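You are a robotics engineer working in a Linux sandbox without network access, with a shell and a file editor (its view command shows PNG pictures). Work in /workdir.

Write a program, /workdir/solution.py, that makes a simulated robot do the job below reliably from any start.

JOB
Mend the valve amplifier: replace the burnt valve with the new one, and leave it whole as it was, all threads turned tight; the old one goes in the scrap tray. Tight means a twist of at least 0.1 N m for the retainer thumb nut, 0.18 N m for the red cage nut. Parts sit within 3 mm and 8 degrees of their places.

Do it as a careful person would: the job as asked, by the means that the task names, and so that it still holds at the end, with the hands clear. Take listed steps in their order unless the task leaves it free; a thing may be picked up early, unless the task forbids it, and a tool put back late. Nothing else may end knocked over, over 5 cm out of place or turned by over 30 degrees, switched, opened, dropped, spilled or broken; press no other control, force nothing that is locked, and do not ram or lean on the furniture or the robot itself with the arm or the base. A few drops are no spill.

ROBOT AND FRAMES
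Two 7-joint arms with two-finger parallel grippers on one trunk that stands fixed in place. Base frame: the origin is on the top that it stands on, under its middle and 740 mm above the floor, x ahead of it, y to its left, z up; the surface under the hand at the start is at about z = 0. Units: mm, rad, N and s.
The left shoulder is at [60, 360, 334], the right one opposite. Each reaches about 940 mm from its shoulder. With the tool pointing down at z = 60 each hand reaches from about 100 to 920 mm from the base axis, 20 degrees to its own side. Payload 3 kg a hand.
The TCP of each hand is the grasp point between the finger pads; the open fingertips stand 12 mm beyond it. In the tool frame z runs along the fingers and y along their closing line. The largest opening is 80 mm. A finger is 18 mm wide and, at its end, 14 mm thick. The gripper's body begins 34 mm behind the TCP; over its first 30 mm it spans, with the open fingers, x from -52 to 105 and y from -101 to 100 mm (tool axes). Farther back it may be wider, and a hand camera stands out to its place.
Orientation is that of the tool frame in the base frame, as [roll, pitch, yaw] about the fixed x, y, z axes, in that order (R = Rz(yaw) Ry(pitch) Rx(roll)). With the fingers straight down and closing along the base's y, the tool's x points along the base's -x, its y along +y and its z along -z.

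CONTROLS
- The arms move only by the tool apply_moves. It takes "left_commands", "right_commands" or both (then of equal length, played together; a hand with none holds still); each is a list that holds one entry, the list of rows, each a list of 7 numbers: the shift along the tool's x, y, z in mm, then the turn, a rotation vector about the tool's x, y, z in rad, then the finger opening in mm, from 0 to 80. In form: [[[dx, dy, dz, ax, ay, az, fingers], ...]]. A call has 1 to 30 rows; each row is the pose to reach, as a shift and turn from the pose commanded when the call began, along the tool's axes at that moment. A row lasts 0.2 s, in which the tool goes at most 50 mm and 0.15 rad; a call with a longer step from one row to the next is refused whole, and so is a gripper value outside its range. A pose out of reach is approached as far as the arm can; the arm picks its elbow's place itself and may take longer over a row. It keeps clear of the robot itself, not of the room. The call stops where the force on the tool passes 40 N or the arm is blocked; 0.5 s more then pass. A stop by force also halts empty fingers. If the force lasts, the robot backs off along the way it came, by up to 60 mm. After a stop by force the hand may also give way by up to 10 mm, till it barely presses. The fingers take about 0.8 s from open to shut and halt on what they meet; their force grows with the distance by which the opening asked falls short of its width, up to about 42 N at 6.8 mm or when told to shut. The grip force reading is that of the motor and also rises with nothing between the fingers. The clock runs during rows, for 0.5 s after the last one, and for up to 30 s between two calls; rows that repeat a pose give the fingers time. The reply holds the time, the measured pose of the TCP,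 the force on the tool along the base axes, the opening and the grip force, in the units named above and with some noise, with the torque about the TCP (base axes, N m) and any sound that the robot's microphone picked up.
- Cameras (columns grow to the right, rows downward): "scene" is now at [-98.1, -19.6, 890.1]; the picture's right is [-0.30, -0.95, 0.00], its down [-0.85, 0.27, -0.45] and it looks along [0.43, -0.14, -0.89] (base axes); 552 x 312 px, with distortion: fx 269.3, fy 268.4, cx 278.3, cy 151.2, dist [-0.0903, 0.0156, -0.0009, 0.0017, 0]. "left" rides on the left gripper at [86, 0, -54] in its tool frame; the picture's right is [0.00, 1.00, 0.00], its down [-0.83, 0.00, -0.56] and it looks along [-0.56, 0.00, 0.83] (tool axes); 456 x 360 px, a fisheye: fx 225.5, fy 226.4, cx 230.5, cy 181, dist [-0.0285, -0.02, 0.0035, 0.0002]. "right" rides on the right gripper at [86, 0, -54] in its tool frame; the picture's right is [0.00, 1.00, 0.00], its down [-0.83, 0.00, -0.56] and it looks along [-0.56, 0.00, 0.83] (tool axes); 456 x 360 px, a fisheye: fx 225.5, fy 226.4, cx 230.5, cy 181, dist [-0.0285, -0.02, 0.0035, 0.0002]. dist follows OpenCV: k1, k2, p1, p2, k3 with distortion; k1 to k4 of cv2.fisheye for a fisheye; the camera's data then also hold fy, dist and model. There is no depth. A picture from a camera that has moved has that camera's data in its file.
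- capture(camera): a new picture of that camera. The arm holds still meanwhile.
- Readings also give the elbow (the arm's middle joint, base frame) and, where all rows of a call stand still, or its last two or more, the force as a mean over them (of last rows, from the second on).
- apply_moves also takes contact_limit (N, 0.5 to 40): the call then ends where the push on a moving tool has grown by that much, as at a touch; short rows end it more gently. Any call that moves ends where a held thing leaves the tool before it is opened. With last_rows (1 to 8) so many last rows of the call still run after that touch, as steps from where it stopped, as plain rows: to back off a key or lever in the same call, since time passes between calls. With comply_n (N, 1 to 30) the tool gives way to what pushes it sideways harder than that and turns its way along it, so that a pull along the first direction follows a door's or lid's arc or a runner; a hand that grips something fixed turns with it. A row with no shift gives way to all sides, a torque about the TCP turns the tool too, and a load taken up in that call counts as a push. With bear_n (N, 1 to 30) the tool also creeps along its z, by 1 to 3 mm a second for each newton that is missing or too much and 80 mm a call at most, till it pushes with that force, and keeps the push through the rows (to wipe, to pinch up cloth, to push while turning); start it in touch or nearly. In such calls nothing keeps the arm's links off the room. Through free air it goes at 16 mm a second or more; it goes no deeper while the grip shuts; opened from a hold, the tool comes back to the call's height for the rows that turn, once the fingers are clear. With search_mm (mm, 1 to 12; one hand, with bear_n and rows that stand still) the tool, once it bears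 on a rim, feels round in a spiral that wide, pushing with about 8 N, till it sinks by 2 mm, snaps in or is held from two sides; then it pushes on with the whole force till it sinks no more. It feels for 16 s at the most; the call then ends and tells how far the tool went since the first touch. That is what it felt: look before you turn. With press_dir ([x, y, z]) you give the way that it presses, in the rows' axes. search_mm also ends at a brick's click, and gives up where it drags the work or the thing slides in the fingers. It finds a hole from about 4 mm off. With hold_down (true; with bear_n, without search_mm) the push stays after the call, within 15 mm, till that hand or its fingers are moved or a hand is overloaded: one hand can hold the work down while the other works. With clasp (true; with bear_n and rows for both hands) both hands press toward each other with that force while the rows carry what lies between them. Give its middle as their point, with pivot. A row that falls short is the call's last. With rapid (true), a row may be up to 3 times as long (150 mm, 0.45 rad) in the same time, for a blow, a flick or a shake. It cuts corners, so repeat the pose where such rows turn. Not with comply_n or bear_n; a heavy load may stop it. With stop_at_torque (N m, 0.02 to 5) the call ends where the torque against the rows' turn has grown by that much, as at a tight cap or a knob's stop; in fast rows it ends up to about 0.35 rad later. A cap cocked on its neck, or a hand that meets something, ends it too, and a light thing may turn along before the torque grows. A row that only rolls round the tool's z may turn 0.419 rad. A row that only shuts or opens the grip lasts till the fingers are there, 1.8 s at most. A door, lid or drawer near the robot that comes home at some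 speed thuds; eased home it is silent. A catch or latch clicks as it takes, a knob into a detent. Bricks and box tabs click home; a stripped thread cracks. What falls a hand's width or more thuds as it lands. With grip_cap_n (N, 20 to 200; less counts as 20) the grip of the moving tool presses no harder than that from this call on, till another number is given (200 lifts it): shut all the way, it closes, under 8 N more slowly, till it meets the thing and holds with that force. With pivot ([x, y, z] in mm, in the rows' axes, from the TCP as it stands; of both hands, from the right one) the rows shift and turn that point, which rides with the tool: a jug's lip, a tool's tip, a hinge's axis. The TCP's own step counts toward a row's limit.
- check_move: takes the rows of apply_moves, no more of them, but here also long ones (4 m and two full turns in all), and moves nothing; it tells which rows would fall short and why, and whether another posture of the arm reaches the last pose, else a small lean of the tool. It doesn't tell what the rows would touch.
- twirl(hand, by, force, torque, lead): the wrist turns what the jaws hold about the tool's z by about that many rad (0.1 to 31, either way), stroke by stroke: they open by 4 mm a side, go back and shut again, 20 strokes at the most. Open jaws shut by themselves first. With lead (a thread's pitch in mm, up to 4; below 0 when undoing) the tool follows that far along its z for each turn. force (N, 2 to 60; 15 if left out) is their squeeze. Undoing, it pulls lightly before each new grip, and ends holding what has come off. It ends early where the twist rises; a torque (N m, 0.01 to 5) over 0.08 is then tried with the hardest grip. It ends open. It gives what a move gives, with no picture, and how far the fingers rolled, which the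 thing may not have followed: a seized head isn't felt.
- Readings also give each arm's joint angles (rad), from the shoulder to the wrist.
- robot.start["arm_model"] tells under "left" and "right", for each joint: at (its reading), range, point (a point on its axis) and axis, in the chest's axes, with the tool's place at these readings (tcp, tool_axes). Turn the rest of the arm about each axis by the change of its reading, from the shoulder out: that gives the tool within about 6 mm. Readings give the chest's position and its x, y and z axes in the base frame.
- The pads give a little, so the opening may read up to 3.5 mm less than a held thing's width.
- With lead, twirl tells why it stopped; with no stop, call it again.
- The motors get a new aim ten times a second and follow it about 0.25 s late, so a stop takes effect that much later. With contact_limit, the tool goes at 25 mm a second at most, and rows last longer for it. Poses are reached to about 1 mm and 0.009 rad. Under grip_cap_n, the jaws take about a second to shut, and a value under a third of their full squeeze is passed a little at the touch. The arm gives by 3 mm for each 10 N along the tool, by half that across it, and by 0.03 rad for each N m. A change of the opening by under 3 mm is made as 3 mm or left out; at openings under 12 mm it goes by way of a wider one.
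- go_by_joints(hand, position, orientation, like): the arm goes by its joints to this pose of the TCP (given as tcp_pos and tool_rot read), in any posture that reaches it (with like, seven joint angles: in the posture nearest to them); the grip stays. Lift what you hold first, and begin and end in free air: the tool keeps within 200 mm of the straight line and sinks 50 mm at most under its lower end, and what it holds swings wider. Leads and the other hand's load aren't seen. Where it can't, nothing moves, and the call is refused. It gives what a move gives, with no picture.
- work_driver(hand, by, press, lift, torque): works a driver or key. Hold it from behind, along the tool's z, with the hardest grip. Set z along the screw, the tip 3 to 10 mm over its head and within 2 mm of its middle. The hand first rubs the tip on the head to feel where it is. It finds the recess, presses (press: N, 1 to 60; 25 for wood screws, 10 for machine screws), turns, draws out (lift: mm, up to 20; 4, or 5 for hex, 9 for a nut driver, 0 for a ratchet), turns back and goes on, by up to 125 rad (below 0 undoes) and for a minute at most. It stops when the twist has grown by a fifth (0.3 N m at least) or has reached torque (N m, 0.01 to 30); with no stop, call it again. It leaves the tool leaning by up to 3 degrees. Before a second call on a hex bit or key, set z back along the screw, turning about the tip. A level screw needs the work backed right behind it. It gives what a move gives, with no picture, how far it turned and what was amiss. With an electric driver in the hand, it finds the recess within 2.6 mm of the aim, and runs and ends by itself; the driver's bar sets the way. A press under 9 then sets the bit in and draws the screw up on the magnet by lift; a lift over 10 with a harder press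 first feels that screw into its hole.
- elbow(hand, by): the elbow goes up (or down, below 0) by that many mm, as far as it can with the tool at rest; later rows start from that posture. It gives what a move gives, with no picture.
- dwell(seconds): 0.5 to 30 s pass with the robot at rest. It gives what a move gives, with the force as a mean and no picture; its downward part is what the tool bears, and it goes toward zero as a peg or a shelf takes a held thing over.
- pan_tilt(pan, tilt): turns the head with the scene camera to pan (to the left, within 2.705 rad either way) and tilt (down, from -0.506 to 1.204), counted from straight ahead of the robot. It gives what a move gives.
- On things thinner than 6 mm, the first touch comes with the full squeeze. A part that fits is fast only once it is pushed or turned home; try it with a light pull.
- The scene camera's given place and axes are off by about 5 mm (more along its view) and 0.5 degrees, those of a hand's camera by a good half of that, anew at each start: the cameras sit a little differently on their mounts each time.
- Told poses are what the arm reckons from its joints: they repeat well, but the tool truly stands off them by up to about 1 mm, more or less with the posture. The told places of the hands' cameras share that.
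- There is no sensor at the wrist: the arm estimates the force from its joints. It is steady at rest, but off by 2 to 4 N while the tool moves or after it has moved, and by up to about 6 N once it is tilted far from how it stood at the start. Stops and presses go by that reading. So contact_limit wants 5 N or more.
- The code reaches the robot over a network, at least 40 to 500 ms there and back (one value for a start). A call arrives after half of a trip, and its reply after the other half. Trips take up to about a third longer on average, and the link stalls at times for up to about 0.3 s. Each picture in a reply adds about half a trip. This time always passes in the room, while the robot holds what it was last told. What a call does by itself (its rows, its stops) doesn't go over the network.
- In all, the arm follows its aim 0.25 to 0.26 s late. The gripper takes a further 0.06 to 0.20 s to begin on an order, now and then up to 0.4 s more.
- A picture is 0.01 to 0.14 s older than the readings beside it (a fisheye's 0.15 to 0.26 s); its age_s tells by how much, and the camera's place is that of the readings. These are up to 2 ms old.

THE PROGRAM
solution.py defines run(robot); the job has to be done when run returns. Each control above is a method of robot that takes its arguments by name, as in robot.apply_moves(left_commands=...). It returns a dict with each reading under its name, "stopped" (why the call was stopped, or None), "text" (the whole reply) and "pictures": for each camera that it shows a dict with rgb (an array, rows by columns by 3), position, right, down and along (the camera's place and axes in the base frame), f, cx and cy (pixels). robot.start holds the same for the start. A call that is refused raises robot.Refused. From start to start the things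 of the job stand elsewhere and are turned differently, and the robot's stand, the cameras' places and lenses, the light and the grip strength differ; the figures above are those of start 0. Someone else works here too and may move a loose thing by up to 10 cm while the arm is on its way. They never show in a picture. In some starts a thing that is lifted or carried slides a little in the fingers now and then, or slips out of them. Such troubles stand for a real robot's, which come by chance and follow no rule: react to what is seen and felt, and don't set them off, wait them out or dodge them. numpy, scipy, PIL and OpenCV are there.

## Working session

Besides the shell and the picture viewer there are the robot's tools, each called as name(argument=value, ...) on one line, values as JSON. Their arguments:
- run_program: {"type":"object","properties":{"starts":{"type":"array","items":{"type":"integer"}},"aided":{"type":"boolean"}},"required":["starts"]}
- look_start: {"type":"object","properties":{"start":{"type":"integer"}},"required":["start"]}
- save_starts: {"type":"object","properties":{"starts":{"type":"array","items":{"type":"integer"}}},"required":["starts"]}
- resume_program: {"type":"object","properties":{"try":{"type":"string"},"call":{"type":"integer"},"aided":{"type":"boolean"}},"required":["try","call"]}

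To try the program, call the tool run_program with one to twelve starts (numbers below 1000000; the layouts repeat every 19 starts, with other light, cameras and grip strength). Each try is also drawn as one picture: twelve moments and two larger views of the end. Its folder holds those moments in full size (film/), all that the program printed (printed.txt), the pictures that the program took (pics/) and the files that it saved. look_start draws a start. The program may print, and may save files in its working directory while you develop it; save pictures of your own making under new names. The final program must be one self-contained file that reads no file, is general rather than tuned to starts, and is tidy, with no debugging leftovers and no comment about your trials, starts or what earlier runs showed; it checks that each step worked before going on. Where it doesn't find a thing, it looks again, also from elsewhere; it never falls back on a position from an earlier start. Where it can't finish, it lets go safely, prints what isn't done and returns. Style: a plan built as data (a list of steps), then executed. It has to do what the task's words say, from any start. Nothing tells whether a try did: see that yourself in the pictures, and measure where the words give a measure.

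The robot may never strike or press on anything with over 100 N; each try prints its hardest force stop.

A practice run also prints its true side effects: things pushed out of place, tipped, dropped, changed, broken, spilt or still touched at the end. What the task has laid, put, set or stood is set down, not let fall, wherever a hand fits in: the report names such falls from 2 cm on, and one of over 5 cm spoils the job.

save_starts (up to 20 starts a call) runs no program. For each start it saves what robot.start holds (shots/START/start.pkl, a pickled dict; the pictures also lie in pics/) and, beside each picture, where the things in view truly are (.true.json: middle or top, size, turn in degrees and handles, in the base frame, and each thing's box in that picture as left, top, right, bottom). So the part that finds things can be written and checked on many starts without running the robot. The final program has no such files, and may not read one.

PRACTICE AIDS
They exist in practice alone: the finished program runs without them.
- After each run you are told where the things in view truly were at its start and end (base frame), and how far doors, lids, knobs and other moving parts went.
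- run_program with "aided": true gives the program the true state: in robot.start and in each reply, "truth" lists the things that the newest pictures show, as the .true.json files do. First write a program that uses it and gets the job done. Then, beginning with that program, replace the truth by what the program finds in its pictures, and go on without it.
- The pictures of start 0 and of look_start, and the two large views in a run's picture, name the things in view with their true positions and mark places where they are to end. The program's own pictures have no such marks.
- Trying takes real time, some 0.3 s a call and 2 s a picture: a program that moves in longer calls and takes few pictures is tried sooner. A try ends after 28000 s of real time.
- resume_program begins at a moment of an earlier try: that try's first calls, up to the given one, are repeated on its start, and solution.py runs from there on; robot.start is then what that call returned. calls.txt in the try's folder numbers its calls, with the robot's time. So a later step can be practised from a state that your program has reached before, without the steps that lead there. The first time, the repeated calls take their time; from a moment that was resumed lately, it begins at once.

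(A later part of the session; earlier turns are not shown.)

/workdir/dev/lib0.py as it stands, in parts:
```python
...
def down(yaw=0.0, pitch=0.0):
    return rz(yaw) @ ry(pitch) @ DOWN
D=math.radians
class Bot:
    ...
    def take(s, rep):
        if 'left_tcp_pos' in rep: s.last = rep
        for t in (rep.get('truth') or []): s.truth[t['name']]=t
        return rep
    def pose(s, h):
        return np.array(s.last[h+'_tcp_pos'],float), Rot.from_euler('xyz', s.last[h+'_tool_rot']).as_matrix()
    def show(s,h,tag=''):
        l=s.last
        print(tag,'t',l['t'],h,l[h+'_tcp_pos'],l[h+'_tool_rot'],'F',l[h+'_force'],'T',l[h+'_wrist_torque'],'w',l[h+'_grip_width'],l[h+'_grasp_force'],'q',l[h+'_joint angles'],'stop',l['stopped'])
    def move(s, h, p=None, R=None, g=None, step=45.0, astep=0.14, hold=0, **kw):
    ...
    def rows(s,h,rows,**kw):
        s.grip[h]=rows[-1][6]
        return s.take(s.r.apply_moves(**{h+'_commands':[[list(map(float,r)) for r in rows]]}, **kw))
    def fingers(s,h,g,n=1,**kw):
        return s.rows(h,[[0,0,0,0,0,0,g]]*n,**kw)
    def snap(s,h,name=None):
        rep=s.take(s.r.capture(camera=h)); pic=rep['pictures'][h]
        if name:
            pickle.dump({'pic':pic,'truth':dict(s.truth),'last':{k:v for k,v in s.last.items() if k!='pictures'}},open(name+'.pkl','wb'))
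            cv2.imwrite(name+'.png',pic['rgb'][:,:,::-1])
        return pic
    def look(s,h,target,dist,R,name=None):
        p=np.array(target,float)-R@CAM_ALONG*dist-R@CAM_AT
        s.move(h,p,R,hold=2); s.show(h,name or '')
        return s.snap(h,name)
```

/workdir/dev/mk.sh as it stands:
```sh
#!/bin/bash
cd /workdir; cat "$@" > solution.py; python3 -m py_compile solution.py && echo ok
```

View /workdir/dev/m1.png

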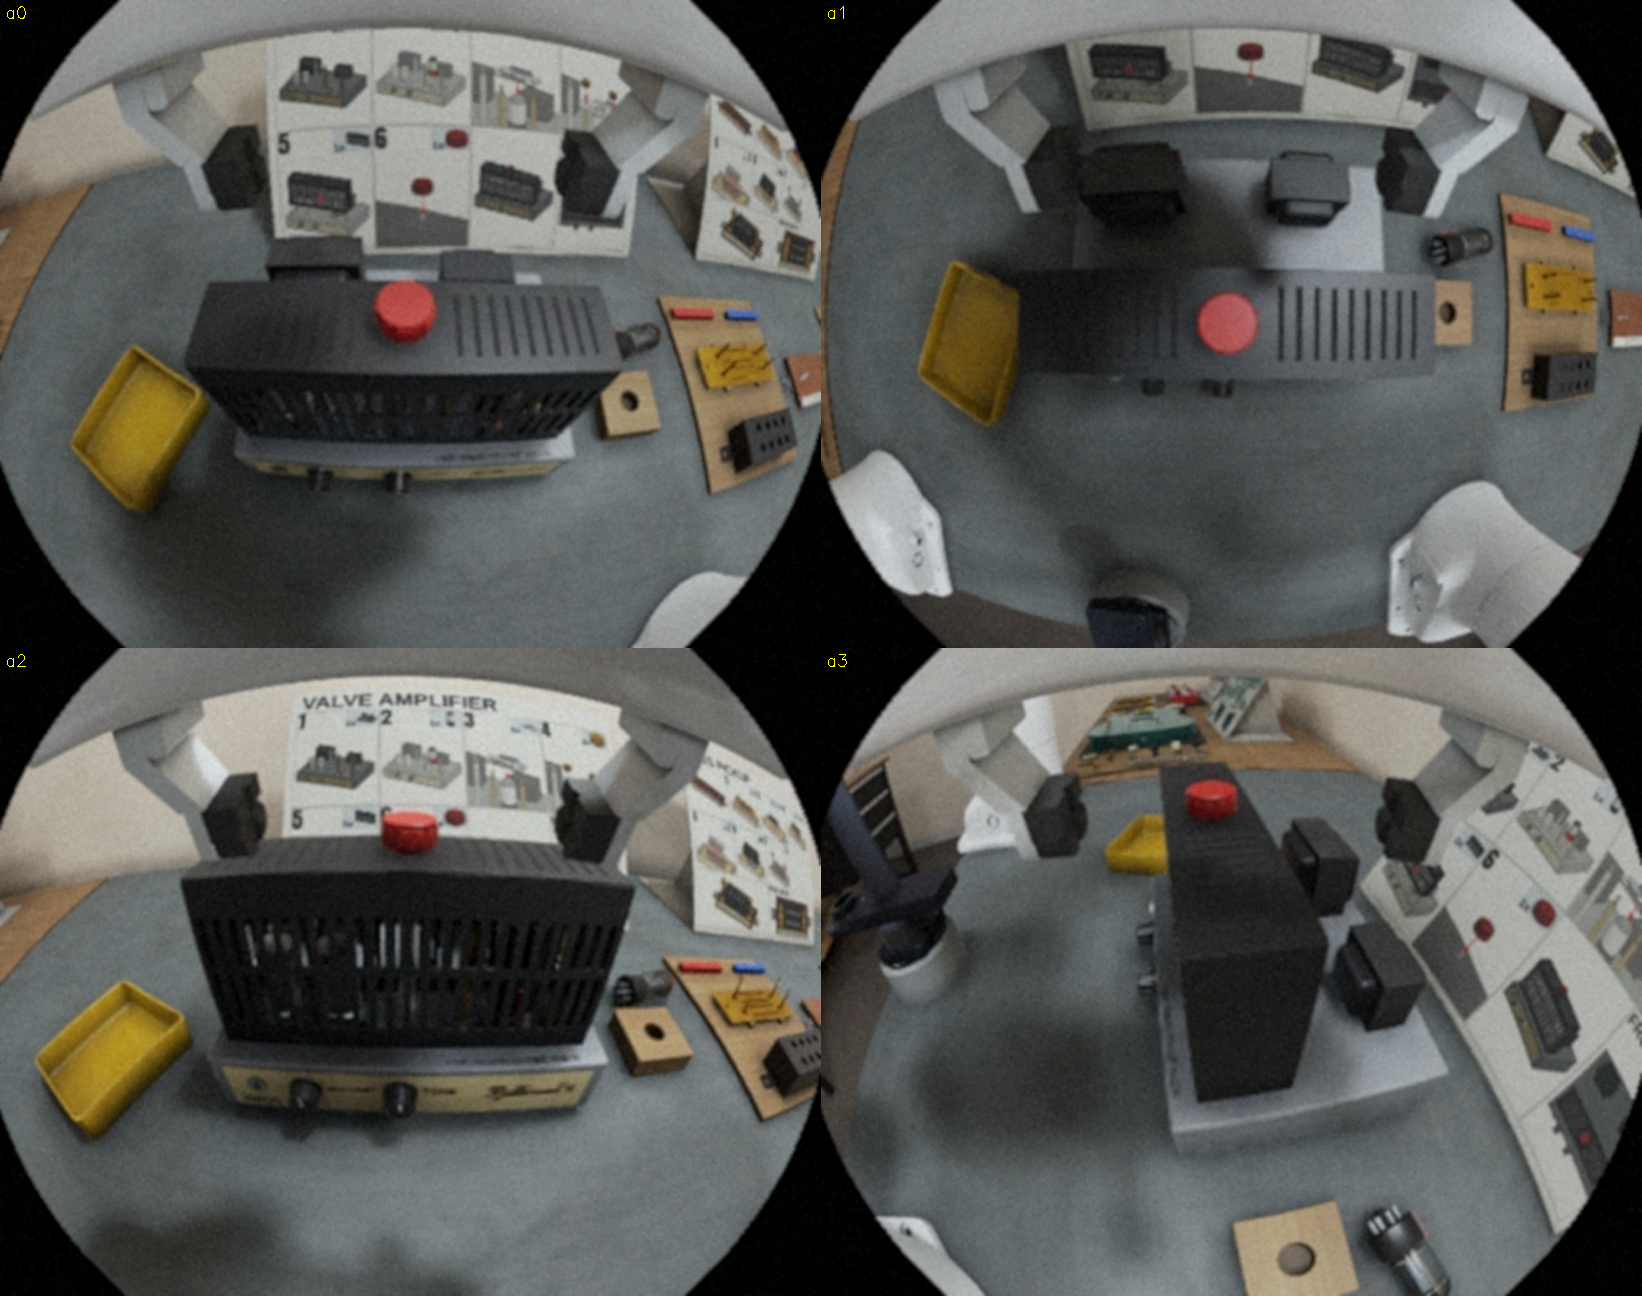

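View /workdir/dev/m2.png

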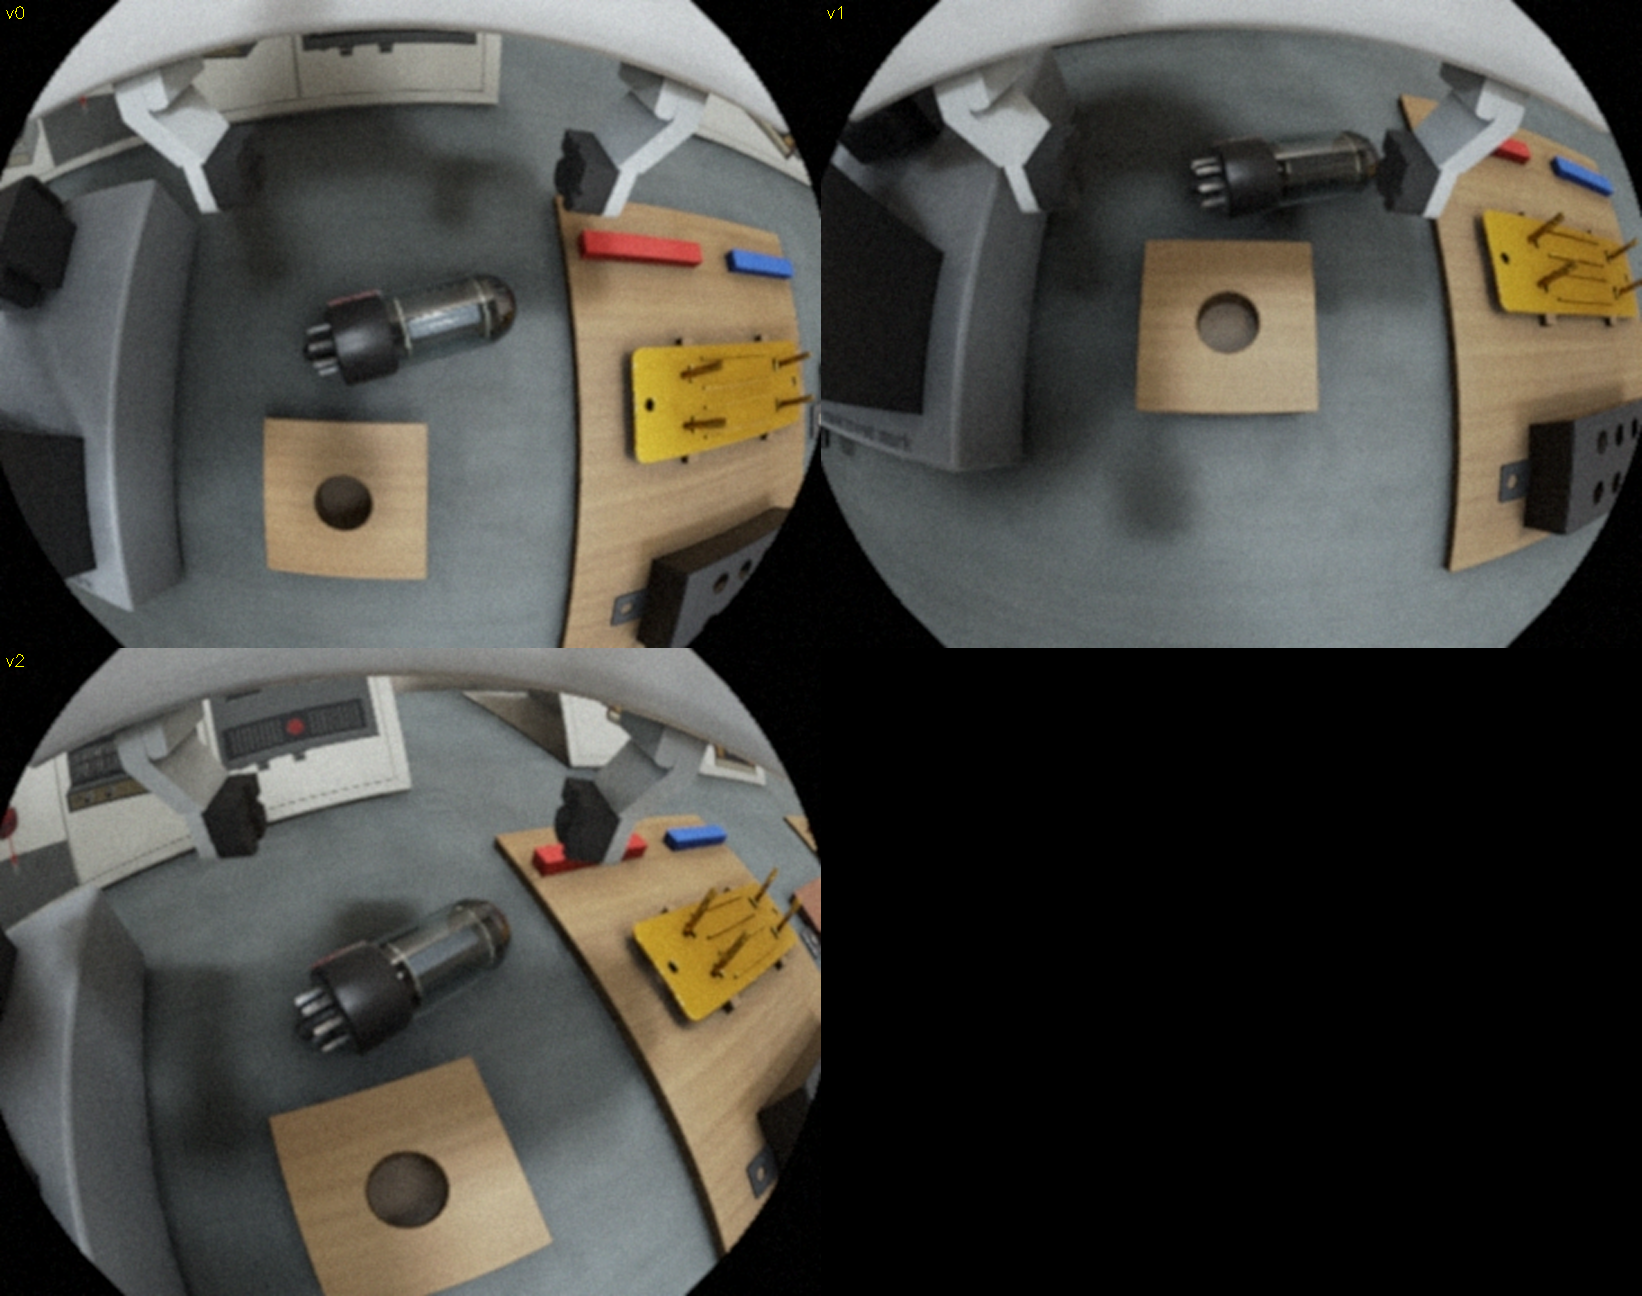

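```bash
cd /workdir; cat > dev/e2.py <<'E'
def tw(b,h,**kw):
    rep=b.take(b.r.twirl(hand=h,**kw)); 
    print('TWIRL',kw,[l for l in rep['text'].split('\n') if not l.startswith(('left_','right_','chest','head'))]); b.show(h)
    return rep
def run(robot):
    b=Bot(robot)
    h='left'
    b.move('right',[400,-450,400],down())
    b.move(h,[400,-88,330],down())
    b.move(h,[304,-88,230],down(),g=45,hold=2); b.show(h); b.snap(h,'n0')
    b.move(h,[304,-88,175.5],down(),step=15,hold=2); b.show(h); 
    b.move(h,[304,-88,175.5],down(),step=15,hold=2); b.show(h); b.snap(h,'n1')
    tw(b,h,by=-6.28,force=25,lead=-1.0); b.snap(h,'n2'); print(b.truth['red cage nut'])
    tw(b,h,by=-31,force=25,lead=-1.0); b.snap(h,'n3'); print(b.truth['red cage nut'])
E
dev/mk.sh dev/lib0.py dev/e2.py
```

```text
ok
```

run_program(starts=[0], aided=true)

```text
start 0: the program ran to its end; ended at 120 s after 11 calls; force stops 0; side effects: none; picture: runs/004_start0/film.png
truly, at the start (base frame, mm): valve cage middle [304.0, -88.0, 107.0], turned -90.0 degrees; new valve middle [383.0, -320.0, 15.0], turned -158.0 degrees; red cage nut middle [304.0, -88.0, 170.0], turned -90.0 degrees; burnt valve middle [304.0, -153.0, 96.0], turned -90.0 degrees; scrap top [283.0, 161.0, 4.0], turned -114.0 degrees; leaflet middle [599.0, -154.0, 133.0], turned -87.0 degrees; valve amplifier middle [349.0, -90.0, 87.0], turned -90.0 degrees; red bar magnet middle [421.0, -433.0, 13.0], turned -90.0 degrees; valve holding block middle [316.0, -295.0, 11.0], turned -90.0 degrees; brass base plate middle [348.0, -485.0, 31.0], turned -90.0 degrees
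truly, at the end (base frame, mm): valve cage middle [304.0, -88.0, 107.0], turned -90.0 degrees; new valve middle [383.0, -320.0, 15.0], turned -158.0 degrees; red cage nut middle [304.0, -88.0, 173.0], turned 119.0 degrees; burnt valve middle [304.0, -153.0, 96.0], turned -90.0 degrees; scrap top [283.0, 161.0, 4.0], turned -114.0 degrees; valve amplifier middle [348.0, -90.0, 87.0], turned -90.0 degrees; valve amplifier tone knob middle [253.0, -85.0, 32.0], turned to 0.0 degrees (shut 0.0, open 300.0); valve amplifier volume knob middle [253.0, -28.0, 32.0], turned to 0.0 degrees (shut 0.0, open 300.0); valve holding block middle [316.0, -295.0, 11.0], turned -90.0 degrees; scrap tray middle [283.0, 161.0, 15.0], turned -114.0 degrees; leaflet middle [599.0, -154.0, 133.0], turned -87.0 degrees; brass base plate middle [348.0, -485.0, 31.0], turned -90.0 degrees; red bar magnet middle [421.0, -433.0, 13.0], turned -90.0 degrees; blue bar magnet middle [421.0, -537.0, 13.0], turned -90.0 degrees; cover board middle [331.0, -485.0, 8.0], turned -90.0 degrees; pickup cover middle [248.0, -485.0, 25.0], turned -90.0 degrees
truly, parts that move: valve amplifier tone knob turns from 0 (shut) to 300 (open) degrees: 0 at the start, 0 to 0 on the way, 0 at the end; valve amplifier volume knob turns from 0 (shut) to 300 (open) degrees: 0 at the start, 0 to 0 on the way, 0 at the end
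 t 5.3 left [304.0, -87.7, 230.3] [3.14, -0.002, -3.14] F [-0.5, 0.9, 0.6] T [0.14, 0.0, 0.11] w 45.1 0.1 q [0.747, 0.026, 0.325, 2.321, -0.01, 0.796, 1.08] stop None
 t 7.9 left [304.3, -88.5, 175.4] [3.142, 0.005, -3.14] F [0.1, 1.4, 0.9] T [0.01, 0.08, 0.1] w 45.1 0.0 q [0.75, 0.138, 0.319, 2.354, -0.079, 0.656, 1.129] stop None
 t 9.3 left [304.7, -87.6, 175.5] [-3.138, -0.002, 3.142] F [1.1, 1.5, 1.1] T [0.02, 0.14, 0.07] w 45.1 0.0 q [0.745, 0.136, 0.321, 2.358, -0.065, 0.654, 1.115] stop None
TWIRL {'by': -6.28, 'force': 25, 'lead': -1.0} ['t: 43.5', 'fingers rolled: -6.283', 'strokes: 3']
 t 43.5 left [303.6, -87.4, 176.4] [-3.141, -0.003, 3.138] F [-0.1, 2.2, 0.7] T [-0.06, 0.06, -0.01] w 42.3 0.1 q [0.696, 0.136, 0.372, 2.358, -0.077, 0.66, 1.124] stop None
{'name': 'red cage nut', 'centre': [304.0, -88.0, 171.0], 'size': [28.0, 28.0, 17.0], 'yaw': -91.0, 'tilt': 0, 'foot_top_z': [162.0, 179.0]}
TWIRL {'by': -31, 'force': 25, 'lead': -1.0} ['t: 119.8', 'fingers rolled: -16.232', 'strokes: 6']
 t 119.8 left [304.0, -87.1, 178.4] [3.136, 0.015, -2.627] F [0.6, 1.4, -1.1] T [-0.04, 0.07, 0.03] w 42.3 0.1 q [0.702, 0.133, 0.37, 2.353, -0.101, 0.672, 1.663] stop None
{'name': 'red cage nut', 'centre': [304.0, -88.0, 173.0], 'size': [28.0, 28.0, 17.0], 'yaw': 119.0, 'tilt': 0, 'foot_top_z': [165.0, 182.0]}
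```

```bash
cd /workdir; cat runs/004_start0/calls.txt; cat > dev/e3.py <<'E'
def tw(b,h,**kw):
    rep=b.take(b.r.twirl(hand=h,**kw)); 
    print('TWIRL',kw,{k:v for k,v in rep.items() if not k.startswith(('left_','right_','chest','head','text','truth','pictures'))}); b.show(h)
    return rep
def run(robot):
    b=Bot(robot)
    h='left'
    print(robot.start['text'])
    for i in range(4):
        rep=tw(b,h,by=-31,force=25,lead=-1.0); b.snap(h,'n3'); print(b.truth['red cage nut'])
        if rep['stopped']: break
    print(rep['text'])
E
dev/mk.sh dev/lib0.py dev/e3.py
```

```text
1 1.3 s apply_moves
2 3.3 s apply_moves
3 5.3 s apply_moves
4 5.7 s capture
5 7.9 s apply_moves
6 9.3 s apply_moves
7 9.7 s capture
8 43.5 s twirl
9 43.8 s capture
10 119.8 s twirl
11 120.1 s capture
ok
```

resume_program(try="004_start0", call=10, aided=true)

```text
start 0: the program ran to its end; ended at 193 s after 2 calls; force stops 0; side effects: va knob is still touched; picture: runs/005_start0/film.png
truly, at the start (base frame, mm): valve cage middle [304.0, -88.0, 107.0], turned -90.0 degrees; new valve middle [383.0, -320.0, 15.0], turned -158.0 degrees; red cage nut middle [304.0, -88.0, 170.0], turned -90.0 degrees; burnt valve middle [304.0, -153.0, 96.0], turned -90.0 degrees; scrap top [283.0, 161.0, 4.0], turned -114.0 degrees; leaflet middle [599.0, -154.0, 133.0], turned -87.0 degrees; valve amplifier middle [349.0, -90.0, 87.0], turned -90.0 degrees; red bar magnet middle [421.0, -433.0, 13.0], turned -90.0 degrees; valve holding block middle [316.0, -295.0, 11.0], turned -90.0 degrees; brass base plate middle [348.0, -485.0, 31.0], turned -90.0 degrees
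truly, at the end (base frame, mm): valve cage middle [304.0, -88.0, 107.0], turned -90.0 degrees; new valve middle [383.0, -320.0, 15.0], turned -158.0 degrees; red cage nut middle [304.0, -87.0, 181.0], turned -62.0 degrees; burnt valve middle [304.0, -153.0, 96.0], turned -90.0 degrees; scrap top [283.0, 161.0, 4.0], turned -114.0 degrees; valve amplifier middle [348.0, -90.0, 87.0], turned -90.0 degrees; valve amplifier tone knob middle [253.0, -85.0, 32.0], turned to 0.0 degrees (shut 0.0, open 300.0); valve amplifier volume knob middle [253.0, -28.0, 32.0], turned to 0.0 degrees (shut 0.0, open 300.0); valve holding block middle [316.0, -295.0, 11.0], turned -90.0 degrees; scrap tray middle [283.0, 161.0, 15.0], turned -114.0 degrees; leaflet middle [599.0, -154.0, 133.0], turned -87.0 degrees; brass base plate middle [348.0, -485.0, 31.0], turned -90.0 degrees; red bar magnet middle [421.0, -433.0, 13.0], turned -90.0 degrees; blue bar magnet middle [421.0, -537.0, 13.0], turned -90.0 degrees; cover board middle [331.0, -485.0, 8.0], turned -90.0 degrees; pickup cover middle [248.0, -485.0, 25.0], turned -90.0 degrees
truly, parts that move: valve amplifier tone knob turns from 0 (shut) to 300 (open) degrees: 0 at the start, 0 to 0 on the way, 0 at the end; valve amplifier volume knob turns from 0 (shut) to 300 (open) degrees: 0 at the start, 0 to 0 on the way, 0 at the end
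t: 119.8
left_tcp_pos: [304.0, -87.2, 178.4]
left_tool_rot: [3.136, 0.016, -2.627]
left_force: [0.6, 1.4, -1.1]
left_mean force: [0.51, 1.43, -1.11]
left_wrist_torque: [-0.04, 0.07, 0.03]
left_grip_width: 42.3
left_grasp_force: 0.1
left_joint angles: [0.702, 0.133, 0.37, 2.353, -0.101, 0.672, 1.663]
left_elbow: [131.2, 261.0, 636.8]
right_tcp_pos: [399.9, -450.4, 400.0]
right_tool_rot: [-3.14, 0.0, -3.14]
right_force: [1.8, -0.3, 0.3]
right_mean force: [1.8, -0.33, 0.33]
right_wrist_torque: [0.02, 0.36, -0.15]
right_grip_width: 80.1
right_grasp_force: 0.0
right_joint angles: [-0.072, -0.667, -0.154, 2.51, -0.099, 1.293, -0.166]
right_elbow: [-71.9, -363.0, 633.0]
chest position: [0.1, -0.0, 333.9]
chest axes: [[1.0, 0.0, 0.0], [0.0, 1.0, 0.0], [0.0, 0.0, 1.0]]
head pan, tilt: [-0.305, 1.098]
fingers rolled: -16.232
strokes: 6
TWIRL {'by': -31, 'force': 25, 'lead': -1.0} {'stopped': 'it has come off its thread and is still held', 't': 192.5, 'fingers rolled': -15.708, 'strokes': 6}
 t 192.5 left [303.7, -87.4, 186.5] [3.126, 0.017, -2.636] F [-0.6, 1.5, 0.7] T [0.02, -0.12, -0.13] w 27.3 23.7 q [0.682, 0.12, 0.391, 2.342, -0.098, 0.705, 1.653] stop it has come off its thread and is still held
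{'name': 'red cage nut', 'centre': [304.0, -87.0, 181.0], 'size': [28.0, 28.0, 17.0], 'yaw': -62.0, 'tilt': 1, 'foot_top_z': [172.0, 190.0]}
t: 192.5
left_tcp_pos: [303.7, -87.4, 186.5]
left_tool_rot: [3.126, 0.017, -2.636]
left_force: [-0.6, 1.5, 0.7]
left_wrist_torque: [0.02, -0.12, -0.13]
left_grip_width: 27.3
left_grasp_force: 23.7
left_joint angles: [0.682, 0.12, 0.391, 2.342, -0.098, 0.705, 1.653]
left_elbow: [127.9, 264.0, 639.0]
right_tcp_pos: [399.9, -450.4, 400.0]
right_tool_rot: [-3.14, 0.0, -3.14]
right_force: [1.7, -0.4, 0.3]
right_wrist_torque: [0.03, 0.37, -0.14]
right_grip_width: 80.1
right_grasp_force: 0.1
right_joint angles: [-0.072, -0.667, -0.154, 2.51, -0.099, 1.293, -0.166]
right_elbow: [-71.9, -363.0, 633.0]
chest position: [0.1, -0.0, 333.9]
chest axes: [[1.0, 0.0, 0.0], [0.0, 1.0, 0.0], [0.0, 0.0, 1.0]]
head pan, tilt: [-0.305, 1.098]
fingers rolled: -15.708
strokes: 6
stopped: it has come off its thread and is still held
```

```bash
cd /workdir; for r in 003 004 005; do ls -l --time-style=full-iso runs/${r}_start0 | awk '{print $7,$9}' | sort | head -50; done; ps aux | head -20; free -g
```

```text
 
00:00:00.000000000 calls.txt
00:00:00.000000000 film.png
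16:59:58.715382699 solution.py
17:00:10.781538950 leaf0.pkl
17:00:10.787337729 leaf0.png
17:00:15.146623680 leaf1.pkl
17:00:15.151337889 leaf1.png
17:00:18.695416988 leaf2.pkl
17:00:18.699338018 leaf2.png
17:00:21.825350982 leaf3.pkl
17:00:21.831338133 leaf3.png
17:00:26.084795248 leaf4.pkl
17:00:26.091338289 leaf4.png
17:00:29.260087469 leaf5.pkl
17:00:29.263338405 leaf5.png
17:00:32.819839436 leaf6.pkl
17:00:32.827338535 leaf6.png
17:00:36.567711313 leaf7.pkl
17:00:36.571338672 leaf7.png
17:00:42.102445233 a0.pkl
17:00:42.107338874 a0.png
17:00:47.446343925 a1.pkl
17:00:47.451339069 a1.png
17:00:52.843700373 a2.pkl
17:00:52.847339266 a2.png
17:01:00.078025892 a3.pkl
17:01:00.083339531 a3.png
17:01:07.608725133 v0.pkl
17:01:07.615339806 v0.png
17:01:11.663085011 v1.pkl
17:01:11.667339954 v1.png
17:01:16.941368437 pics
17:01:16.959340148 v2.pkl
17:01:16.963340148 v2.png
17:01:19.835340253 printed.txt
17:01:34.543340790 film
 
00:00:00.000000000 calls.txt
00:00:00.000000000 film.png
17:03:29.977416047 solution.py
17:03:42.911586936 n0.pkl
17:03:42.919345482 n0.png
17:03:48.732217409 n1.pkl
17:03:48.735345695 n1.png
17:05:12.998257116 n2.pkl
17:05:13.003348775 n2.png
17:08:28.842387273 pics
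17:08:28.852800863 n3.pkl
17:08:28.855355933 n3.png
17:08:28.859355933 printed.txt
17:09:01.879357140 film
 
00:00:00.000000000 calls.txt
00:00:00.000000000 film.png
17:09:56.441489382 solution.py
17:17:51.031376480 pics
17:17:51.055376481 n3.pkl
17:17:51.071376482 n3.png
17:17:51.071376482 printed.txt
17:18:30.099377908 film
USER       PID %CPU %MEM    VSZ   RSS TTY      STAT START   TIME COMMAND
root         1  0.3  0.3  64660 12596 ?        S<Ll 16:52   0:05 /process_api --firecracker-init --addr 0.0.0.0:2024 --max-ws-buffer-size 32768 --block-local-connections --log-vsock-port 5002 --control-vsock-port 5001 --listen-vsock-port 2024 --tcp-readiness-only --auth-required
root         2  0.0  0.0      0     0 ?        S    16:52   0:00 [kthreadd]
root         3  0.0  0.0      0     0 ?        S    16:52   0:00 [pool_workqueue_release]
root         4  0.0  0.0      0     0 ?        I<   16:52   0:00 [kworker/R-rcu_gp]
root         5  0.0  0.0      0     0 ?        I<   16:52   0:00 [kworker/R-sync_wq]
root         6  0.0  0.0      0     0 ?        I<   16:52   0:00 [kworker/R-kvfree_rcu_reclaim]
root         7  0.0  0.0      0     0 ?        I<   16:52   0:00 [kworker/R-slub_flushwq]
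root         8  0.0  0.0      0     0 ?        I<   16:52   0:00 [kworker/R-netns]
root        10  0.0  0.0      0     0 ?        I<   16:52   0:00 [kworker/0:0H-kblockd]
root        11  0.0  0.0      0     0 ?        I    16:52   0:00 [kworker/0:1-mm_percpu_wq]
root        13  0.0  0.0      0     0 ?        I<   16:52   0:00 [kworker/R-mm_percpu_wq]
root        14  0.0  0.0      0     0 ?        S    16:52   0:00 [ksoftirqd/0]
root        15  0.0  0.0      0     0 ?        I    16:52   0:00 [rcu_preempt]
root        16  0.0  0.0      0     0 ?        S    16:52   0:00 [rcu_exp_par_gp_kthread_worker/0]
root        17  0.0  0.0      0     0 ?        S    16:52   0:00 [rcu_exp_gp_kthread_worker]
root        18  0.0  0.0      0     0 ?        S    16:52   0:00 [migration/0]
root        19  0.0  0.0      0     0 ?        I<   16:52   0:00 [kworker/R-vmap_drain]
root        20  0.0  0.0      0     0 ?        I<   16:52   0:00 [kworker/R-vmap_drain_helpers]
root        21  0.0  0.0      0     0 ?        S    16:52   0:00 [cpuhp/0]
               total        used        free      shared  buff/cache   available
Mem:               3           0           3           0           0           3
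Swap:              0           0           0
```

```bash
cd /workdir; cat >> dev/lib0.py <<'E'
import time as _time
_T0=_time.time()
def tw(b,h,**kw):
    rep=b.take(b.r.twirl(hand=h,**kw)); 
    print('TWIRL',kw,{k:v for k,v in rep.items() if not k.startswith(('left_','right_','chest','head','text','truth','pictures'))}); b.show(h)
    return rep
def yaw_of(b,h):
    R=b.pose(h)[1]; return math.atan2(-R[1,0],-R[0,0])
def roll_rows(a,g,step=0.41):
    n=max(1,math.ceil(abs(a)/step)); return [[0,0,0,0,0,a*i/n,g] for i in range(1,n+1)]
def q7(b,h): return b.last[h+'_joint angles'][6]
def roll_to(b,h,q,**kw):
    # roll about tool z until joint 7 reads q
    a=(q-q7(b,h))*(-1 if h=='left' else 1)
    return b.rows(h,roll_rows(a,b.grip[h]),**kw)
def settle(b,h,p,R=None,tol=0.35,n=5):
    for i in range(n):
        p0,R0=b.pose(h)
        Rt=R if R is not None else down(yaw_of(b,h))
        if np.linalg.norm(p0-p)<tol and np.linalg.norm(Rot.from_matrix(R0.T@Rt).as_rotvec())<0.008: break
        b.move(h,p,Rt,step=15)
    return i
def rt(): return round(_time.time()-_T0)
E
cat > dev/e4.py <<'E'
def run(robot):
    b=Bot(robot); print('wall',_time.time())
    h='left'
    N=np.array(b.truth['red cage nut']['centre'])
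    b.move('right',[400,-450,400],down())
    b.move(h,[400,N[1],330],down())
    b.move(h,[N[0],N[1],230],down(),g=38)
    roll_to(b,h,-3.4); b.show(h)
    P=np.array([N[0],N[1],175.5])
    b.move(h,P,down(yaw_of(b,h)),step=20); print(settle(b,h,P)); b.show(h)
    for k in range(6):
        b.fingers(h,0,grip_cap_n=30); b.show(h,'shut')
        roll_to(b,h,1.85); b.show(h,'turned')
        b.fingers(h,38); 
        roll_to(b,h,-3.4); b.show(h,'back')
        P[2]+=0.83
        print(settle(b,h,P,tol=0.6),'rt',rt())
    b.snap(h,'n1'); print(b.truth['red cage nut'])
    rep=tw(b,h,by=-12,force=25,lead=-1.0); print('rt',rt())
    p,R=b.pose(h)
    b.move(h,p+[0,0,50],step=20); b.snap(h,'n2'); print(b.truth['red cage nut'])
    roll_to(b,h,1.0)
    b.move(h,[430,330,230],down(),); 
    b.move(h,[430,330,25],down(),); b.show(h)
    b.move(h,[430,330,5],contact_limit=6); b.show(h,'touch')
    b.fingers(h,45); b.move(h,[430,330,60],step=20); b.snap(h,'n3'); print(b.truth['red cage nut'])
    b.move(h,[430,330,230],g=80)
    b.move(h,[N[0],N[1],230],down(D(-90))); b.snap(h,'c0')
    P=np.array([N[0],N[1],150])
    b.move(h,P,step=20); settle(b,h,P); b.show(h); b.snap(h,'c1')
    b.fingers(h,0,grip_cap_n=40); b.show(h,'shut')
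    b.move(h,P+[0,0,20],step=5,hold=3); b.show(h,'lift');print(b.last['left_mean force'])
    b.move(h,P+[0,0,150],step=15,hold=3); b.show(h,'lift'); b.snap(h,'c2'); print(b.truth['valve cage'])
    b.move(h,[330,420,300],down(D(-90)),step=35); b.show(h)
    print('rt',rt())
    h='right'
    V=N+[0,-65,0]
    b.move(h,[400,V[1],330],down())
    b.look(h,[V[0],V[1],130],140,down(0,D(34)),'i0')
    b.look(h,[V[0],V[1],120],160,down(0,D(0)),'i1')
    b.look(h,[V[0],V[1]+65,100],220,down(0,D(0)),'i2')
    b.look(h,[V[0],V[1],120],160,down(D(40),D(0)),'i3')
    b.move(h,[400,V[1],330],down())
    print(b.truth)
    print('rt',rt())
E
dev/mk.sh dev/lib0.py dev/e4.py
```

```text
ok
```

run_program(starts=[0,2], aided=true)

```text
start 0: the program ran to its end; ended at 163 s after 79 calls; force stops 0; side effects: va cage is still touched; picture: runs/006_start0/film.png
truly, at the start (base frame, mm): valve cage middle [304.0, -88.0, 107.0], turned -90.0 degrees; new valve middle [383.0, -320.0, 15.0], turned -158.0 degrees; red cage nut middle [304.0, -88.0, 170.0], turned -90.0 degrees; burnt valve middle [304.0, -153.0, 96.0], turned -90.0 degrees; scrap top [283.0, 161.0, 4.0], turned -114.0 degrees; leaflet middle [599.0, -154.0, 133.0], turned -87.0 degrees; valve amplifier middle [349.0, -90.0, 87.0], turned -90.0 degrees; red bar magnet middle [421.0, -433.0, 13.0], turned -90.0 degrees; valve holding block middle [316.0, -295.0, 11.0], turned -90.0 degrees; brass base plate middle [348.0, -485.0, 31.0], turned -90.0 degrees
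truly, at the end (base frame, mm): valve retainer middle [304.0, -153.0, 139.0], turned -90.0 degrees; valve cage middle [330.0, 421.0, 258.0], turned -90.0 degrees; new valve middle [383.0, -320.0, 15.0], turned -158.0 degrees; retainer thumb nut middle [304.0, -122.0, 142.0], turned -90.0 degrees; retainer thumb nut middle [304.0, -184.0, 142.0], turned -90.0 degrees; red cage nut middle [330.0, 420.0, 321.0], turned 7.0 degrees; burnt valve middle [304.0, -153.0, 96.0], turned -90.0 degrees; scrap top [283.0, 161.0, 4.0], turned -114.0 degrees; valve amplifier middle [348.0, -90.0, 87.0], turned -90.0 degrees; leaflet middle [599.0, -154.0, 133.0], turned -87.0 degrees; control plate middle [296.0, 585.0, 16.0], turned 0.0 degrees; valve amplifier tone knob middle [253.0, -85.0, 32.0], turned to 0.0 degrees (shut 0.0, open 300.0); valve amplifier volume knob middle [253.0, -28.0, 32.0], turned to 0.0 degrees (shut 0.0, open 300.0); valve holding block middle [316.0, -295.0, 11.0], turned -90.0 degrees; small parts board middle [241.0, 645.0, 10.0], turned -90.0 degrees; scrap tray middle [283.0, 161.0, 15.0], turned -114.0 degrees
truly, parts that move: valve amplifier tone knob turns from 0 (shut) to 300 (open) degrees: 0 at the start, 0 to 0 on the way, 0 at the end; valve amplifier volume knob turns from 0 (shut) to 300 (open) degrees: 0 at the start, 0 to 0 on the way, 0 at the end
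], 'yaw': -87.0, 'tilt': 0, 'foot_top_z': [0.0, 265.0]}, 'valve amplifier': {'name': 'valve amplifier', 'centre': [348.0, -90.0, 87.0], 'size': [250.0, 175.0, 174.0], 'yaw': -90.0, 'tilt': 0, 'foot_top_z': [0.0, 174.0]}, 'red bar magnet': {'name': 'red bar magnet', 'centre': [421.0, -433.0, 13.0], 'size': [74.0, 11.0, 10.0], 'yaw': -90.0, 'tilt': 0, 'foot_top_z': [8.0, 18.0]}, 'valve holding block': {'name': 'valve holding block', 'centre': [316.0, -295.0, 11.0], 'size': [60.0, 60.0, 21.0], 'yaw': -90.0, 'tilt': 0, 'foot_top_z': [0.0, 21.0]}, 'brass base plate': {'name': 'brass base plate', 'centre': [348.0, -485.0, 31.0], 'size': [144.0, 50.0, 32.0], 'yaw': -90.0, 'tilt': 0, 'foot_top_z': [15.0, 47.0]}, 'blue bar magnet': {'name': 'blue bar magnet', 'centre': [421.0, -537.0, 13.0], 'size': [74.0, 11.0, 10.0], 'yaw': -90.0, 'tilt': 0, 'foot_top_z': [8.0, 18.0]}, 'cover board': {'name': 'cover board', 'centre': [331.0, -485.0, 8.0], 'size': [190.0, 240.0, 15.0], 'yaw': -90.0, 'tilt': 0, 'foot_top_z': [0.0, 15.0]}, 'pickup cover': {'name': 'pickup cover', 'centre': [248.0, -485.0, 25.0], 'size': [143.0, 50.0, 33.0], 'yaw': -90.0, 'tilt': 0, 'foot_top_z': [8.0, 41.0]}, 'valve amplifier tone knob': {'name': 'valve amplifier tone knob', 'centre': [253.0, -85.0, 32.0], 'handles': [[251.0, -85.0, 32.0]], 'moves': 'turns', 'axis': [1.0, 0.0, 0.0], 'pivot': [260.0, -85.0, 32.0], 'now': 0.0, 'shut_open': [0.0, 300.0]}, 'valve amplifier volume knob': {'name': 'valve amplifier volume knob', 'centre': [253.0, -28.0, 32.0], 'handles': [[251.0, -28.0, 32.0]], 'moves': 'turns', 'axis': [1.0, 0.0, 0.0], 'pivot': [260.0, -28.0, 32.0], 'now': 0.0, 'shut_open': [0.0, 300.0]}, 'scrap tray': {'name': 'scrap tray', 'centre': [283.0, 161.0, 15.0], 'size': [110.0, 130.0, 30.0], 'yaw': -114.0, 'tilt':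 0, 'foot_top_z': [0.0, 30.0]}, 'control plate': {'name': 'control plate', 'centre': [296.0, 585.0, 16.0], 'size': [178.0, 32.0, 2.0], 'yaw': 0.0, 'tilt': 0, 'foot_top_z': [15.0, 17.0]}, 'small parts board': {'name': 'small parts board', 'centre': [241.0, 645.0, 10.0], 'size': [170.0, 330.0, 20.0], 'yaw': -90.0, 'tilt': 0, 'foot_top_z': [0.0, 20.0]}, 'valve retainer': {'name': 'valve retainer', 'centre': [304.0, -153.0, 139.0], 'size': [82.0, 36.0, 10.0], 'yaw': -90.0, 'tilt': 0, 'foot_top_z': [134.0, 144.0]}, 'retainer thumb nut': {'name': 'retainer thumb nut', 'centre': [304.0, -184.0, 142.0], 'size': [18.0, 18.0, 13.0], 'yaw': -90.0, 'tilt': 0, 'foot_top_z': [136.0, 149.0]}}
rt 334

start 2: the program ran to its end; ended at 146 s after 80 calls; force stops 0; side effects: va cage is still touched; picture: runs/006_start2/film.png
truly, at the start (base frame, mm): valve cage middle [304.0, 12.0, 107.0], turned -90.0 degrees; new valve middle [345.0, -251.0, 15.0], turned -83.0 degrees; red cage nut middle [304.0, 12.0, 170.0], turned -90.0 degrees; burnt valve middle [304.0, -53.0, 96.0], turned -90.0 degrees; scrap top [317.0, 248.0, 4.0], turned -89.0 degrees; leaflet middle [618.0, 119.0, 133.0], turned -91.0 degrees; red bar magnet middle [421.0, -333.0, 13.0], turned -90.0 degrees; valve amplifier middle [349.0, 10.0, 87.0], turned -90.0 degrees; scrap tray middle [317.0, 248.0, 15.0], turned -89.0 degrees; valve holding block middle [316.0, -195.0, 11.0], turned -90.0 degrees; brass base plate middle [348.0, -385.0, 31.0], turned -90.0 degrees; blue bar magnet middle [421.0, -437.0, 13.0], turned -90.0 degrees; cover board middle [331.0, -385.0, 8.0], turned -90.0 degrees
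truly, at the end (base frame, mm): valve retainer middle [304.0, -53.0, 139.0], turned -90.0 degrees; valve cage middle [331.0, 421.0, 258.0], turned -90.0 degrees; new valve middle [345.0, -251.0, 15.0], turned -83.0 degrees; retainer thumb nut middle [304.0, -22.0, 142.0], turned -90.0 degrees; retainer thumb nut middle [304.0, -84.0, 142.0], turned -90.0 degrees; red cage nut middle [331.0, 420.0, 321.0], turned 4.0 degrees; burnt valve middle [304.0, -53.0, 96.0], turned -90.0 degrees; scrap top [317.0, 248.0, 4.0], turned -89.0 degrees; valve amplifier middle [348.0, 10.0, 87.0], turned -90.0 degrees; valve amplifier tone knob middle [253.0, 15.0, 32.0], turned to 0.0 degrees (shut 0.0, open 300.0); scrap tray middle [317.0, 248.0, 15.0], turned -89.0 degrees; valve amplifier volume knob middle [253.0, 72.0, 32.0], turned to 0.0 degrees (shut 0.0, open 300.0); valve holding block middle [316.0, -195.0, 11.0], turned -90.0 degrees; leaflet middle [618.0, 119.0, 133.0], turned -91.0 degrees; control plate middle [296.0, 685.0, 16.0], turned 0.0 degrees; red bar magnet middle [421.0, -333.0, 13.0], turned -90.0 degrees
truly, parts that move: valve amplifier tone knob turns from 0 (shut) to 300 (open) degrees: 0 at the start, 0 to 0 on the way, 0 at the end; valve amplifier volume knob turns from 0 (shut) to 300 (open) degrees: 0 at the start, 0 to 0 on the way, 0 at the end
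3.0, 265.0], 'yaw': -91.0, 'tilt': 0, 'foot_top_z': [0.0, 265.0]}, 'red bar magnet': {'name': 'red bar magnet', 'centre': [421.0, -333.0, 13.0], 'size': [74.0, 11.0, 10.0], 'yaw': -90.0, 'tilt': 0, 'foot_top_z': [8.0, 18.0]}, 'valve amplifier': {'name': 'valve amplifier', 'centre': [348.0, 10.0, 87.0], 'size': [250.0, 175.0, 174.0], 'yaw': -90.0, 'tilt': 0, 'foot_top_z': [0.0, 174.0]}, 'scrap tray': {'name': 'scrap tray', 'centre': [317.0, 248.0, 15.0], 'size': [110.0, 130.0, 30.0], 'yaw': -89.0, 'tilt': 0, 'foot_top_z': [0.0, 30.0]}, 'valve holding block': {'name': 'valve holding block', 'centre': [316.0, -195.0, 11.0], 'size': [60.0, 60.0, 21.0], 'yaw': -90.0, 'tilt': 0, 'foot_top_z': [0.0, 21.0]}, 'brass base plate': {'name': 'brass base plate', 'centre': [348.0, -385.0, 31.0], 'size': [144.0, 50.0, 32.0], 'yaw': -90.0, 'tilt': 0, 'foot_top_z': [15.0, 47.0]}, 'blue bar magnet': {'name': 'blue bar magnet', 'centre': [421.0, -437.0, 13.0], 'size': [74.0, 11.0, 10.0], 'yaw': -90.0, 'tilt': 0, 'foot_top_z': [8.0, 18.0]}, 'cover board': {'name': 'cover board', 'centre': [331.0, -385.0, 8.0], 'size': [190.0, 240.0, 15.0], 'yaw': -90.0, 'tilt': 0, 'foot_top_z': [0.0, 15.0]}, 'pickup cover': {'name': 'pickup cover', 'centre': [248.0, -385.0, 25.0], 'size': [143.0, 50.0, 33.0], 'yaw': -90.0, 'tilt': 0, 'foot_top_z': [8.0, 41.0]}, 'valve amplifier tone knob': {'name': 'valve amplifier tone knob', 'centre': [253.0, 15.0, 32.0], 'handles': [[251.0, 15.0, 32.0]], 'moves': 'turns', 'axis': [1.0, 0.0, 0.0], 'pivot': [260.0, 15.0, 32.0], 'now': 0.0, 'shut_open': [0.0, 300.0]}, 'valve amplifier volume knob': {'name': 'valve amplifier volume knob', 'centre': [253.0, 72.0, 32.0], 'handles': [[251.0, 72.0, 32.0]], 'moves': 'turns', 'axis': [1.0, 0.0, 0.0], 'pivot': [260.0, 72.0, 32.0], 'now':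 0.0, 'shut_open': [0.0, 300.0]}, 'control plate': {'name': 'control plate', 'centre': [296.0, 685.0, 16.0], 'size': [178.0, 32.0, 2.0], 'yaw': 0.0, 'tilt': 0, 'foot_top_z': [15.0, 17.0]}, 'small parts board': {'name': 'small parts board', 'centre': [241.0, 745.0, 10.0], 'size': [170.0, 330.0, 20.0], 'yaw': -90.0, 'tilt': 0, 'foot_top_z': [0.0, 20.0]}, 'valve retainer': {'name': 'valve retainer', 'centre': [304.0, -53.0, 139.0], 'size': [82.0, 36.0, 10.0], 'yaw': -90.0, 'tilt': 0, 'foot_top_z': [134.0, 144.0]}, 'retainer thumb nut': {'name': 'retainer thumb nut', 'centre': [304.0, -84.0, 142.0], 'size': [18.0, 18.0, 13.0], 'yaw': -90.0, 'tilt': 0, 'foot_top_z': [136.0, 149.0]}}
rt 311
```

```bash
cd /workdir; head -1 runs/00[67]*/printed.txt
```

```text
==> runs/006_start0/printed.txt <==
wall 1798132825.6886153

==> runs/006_start2/printed.txt <==
wall 1798132825.3112926
```

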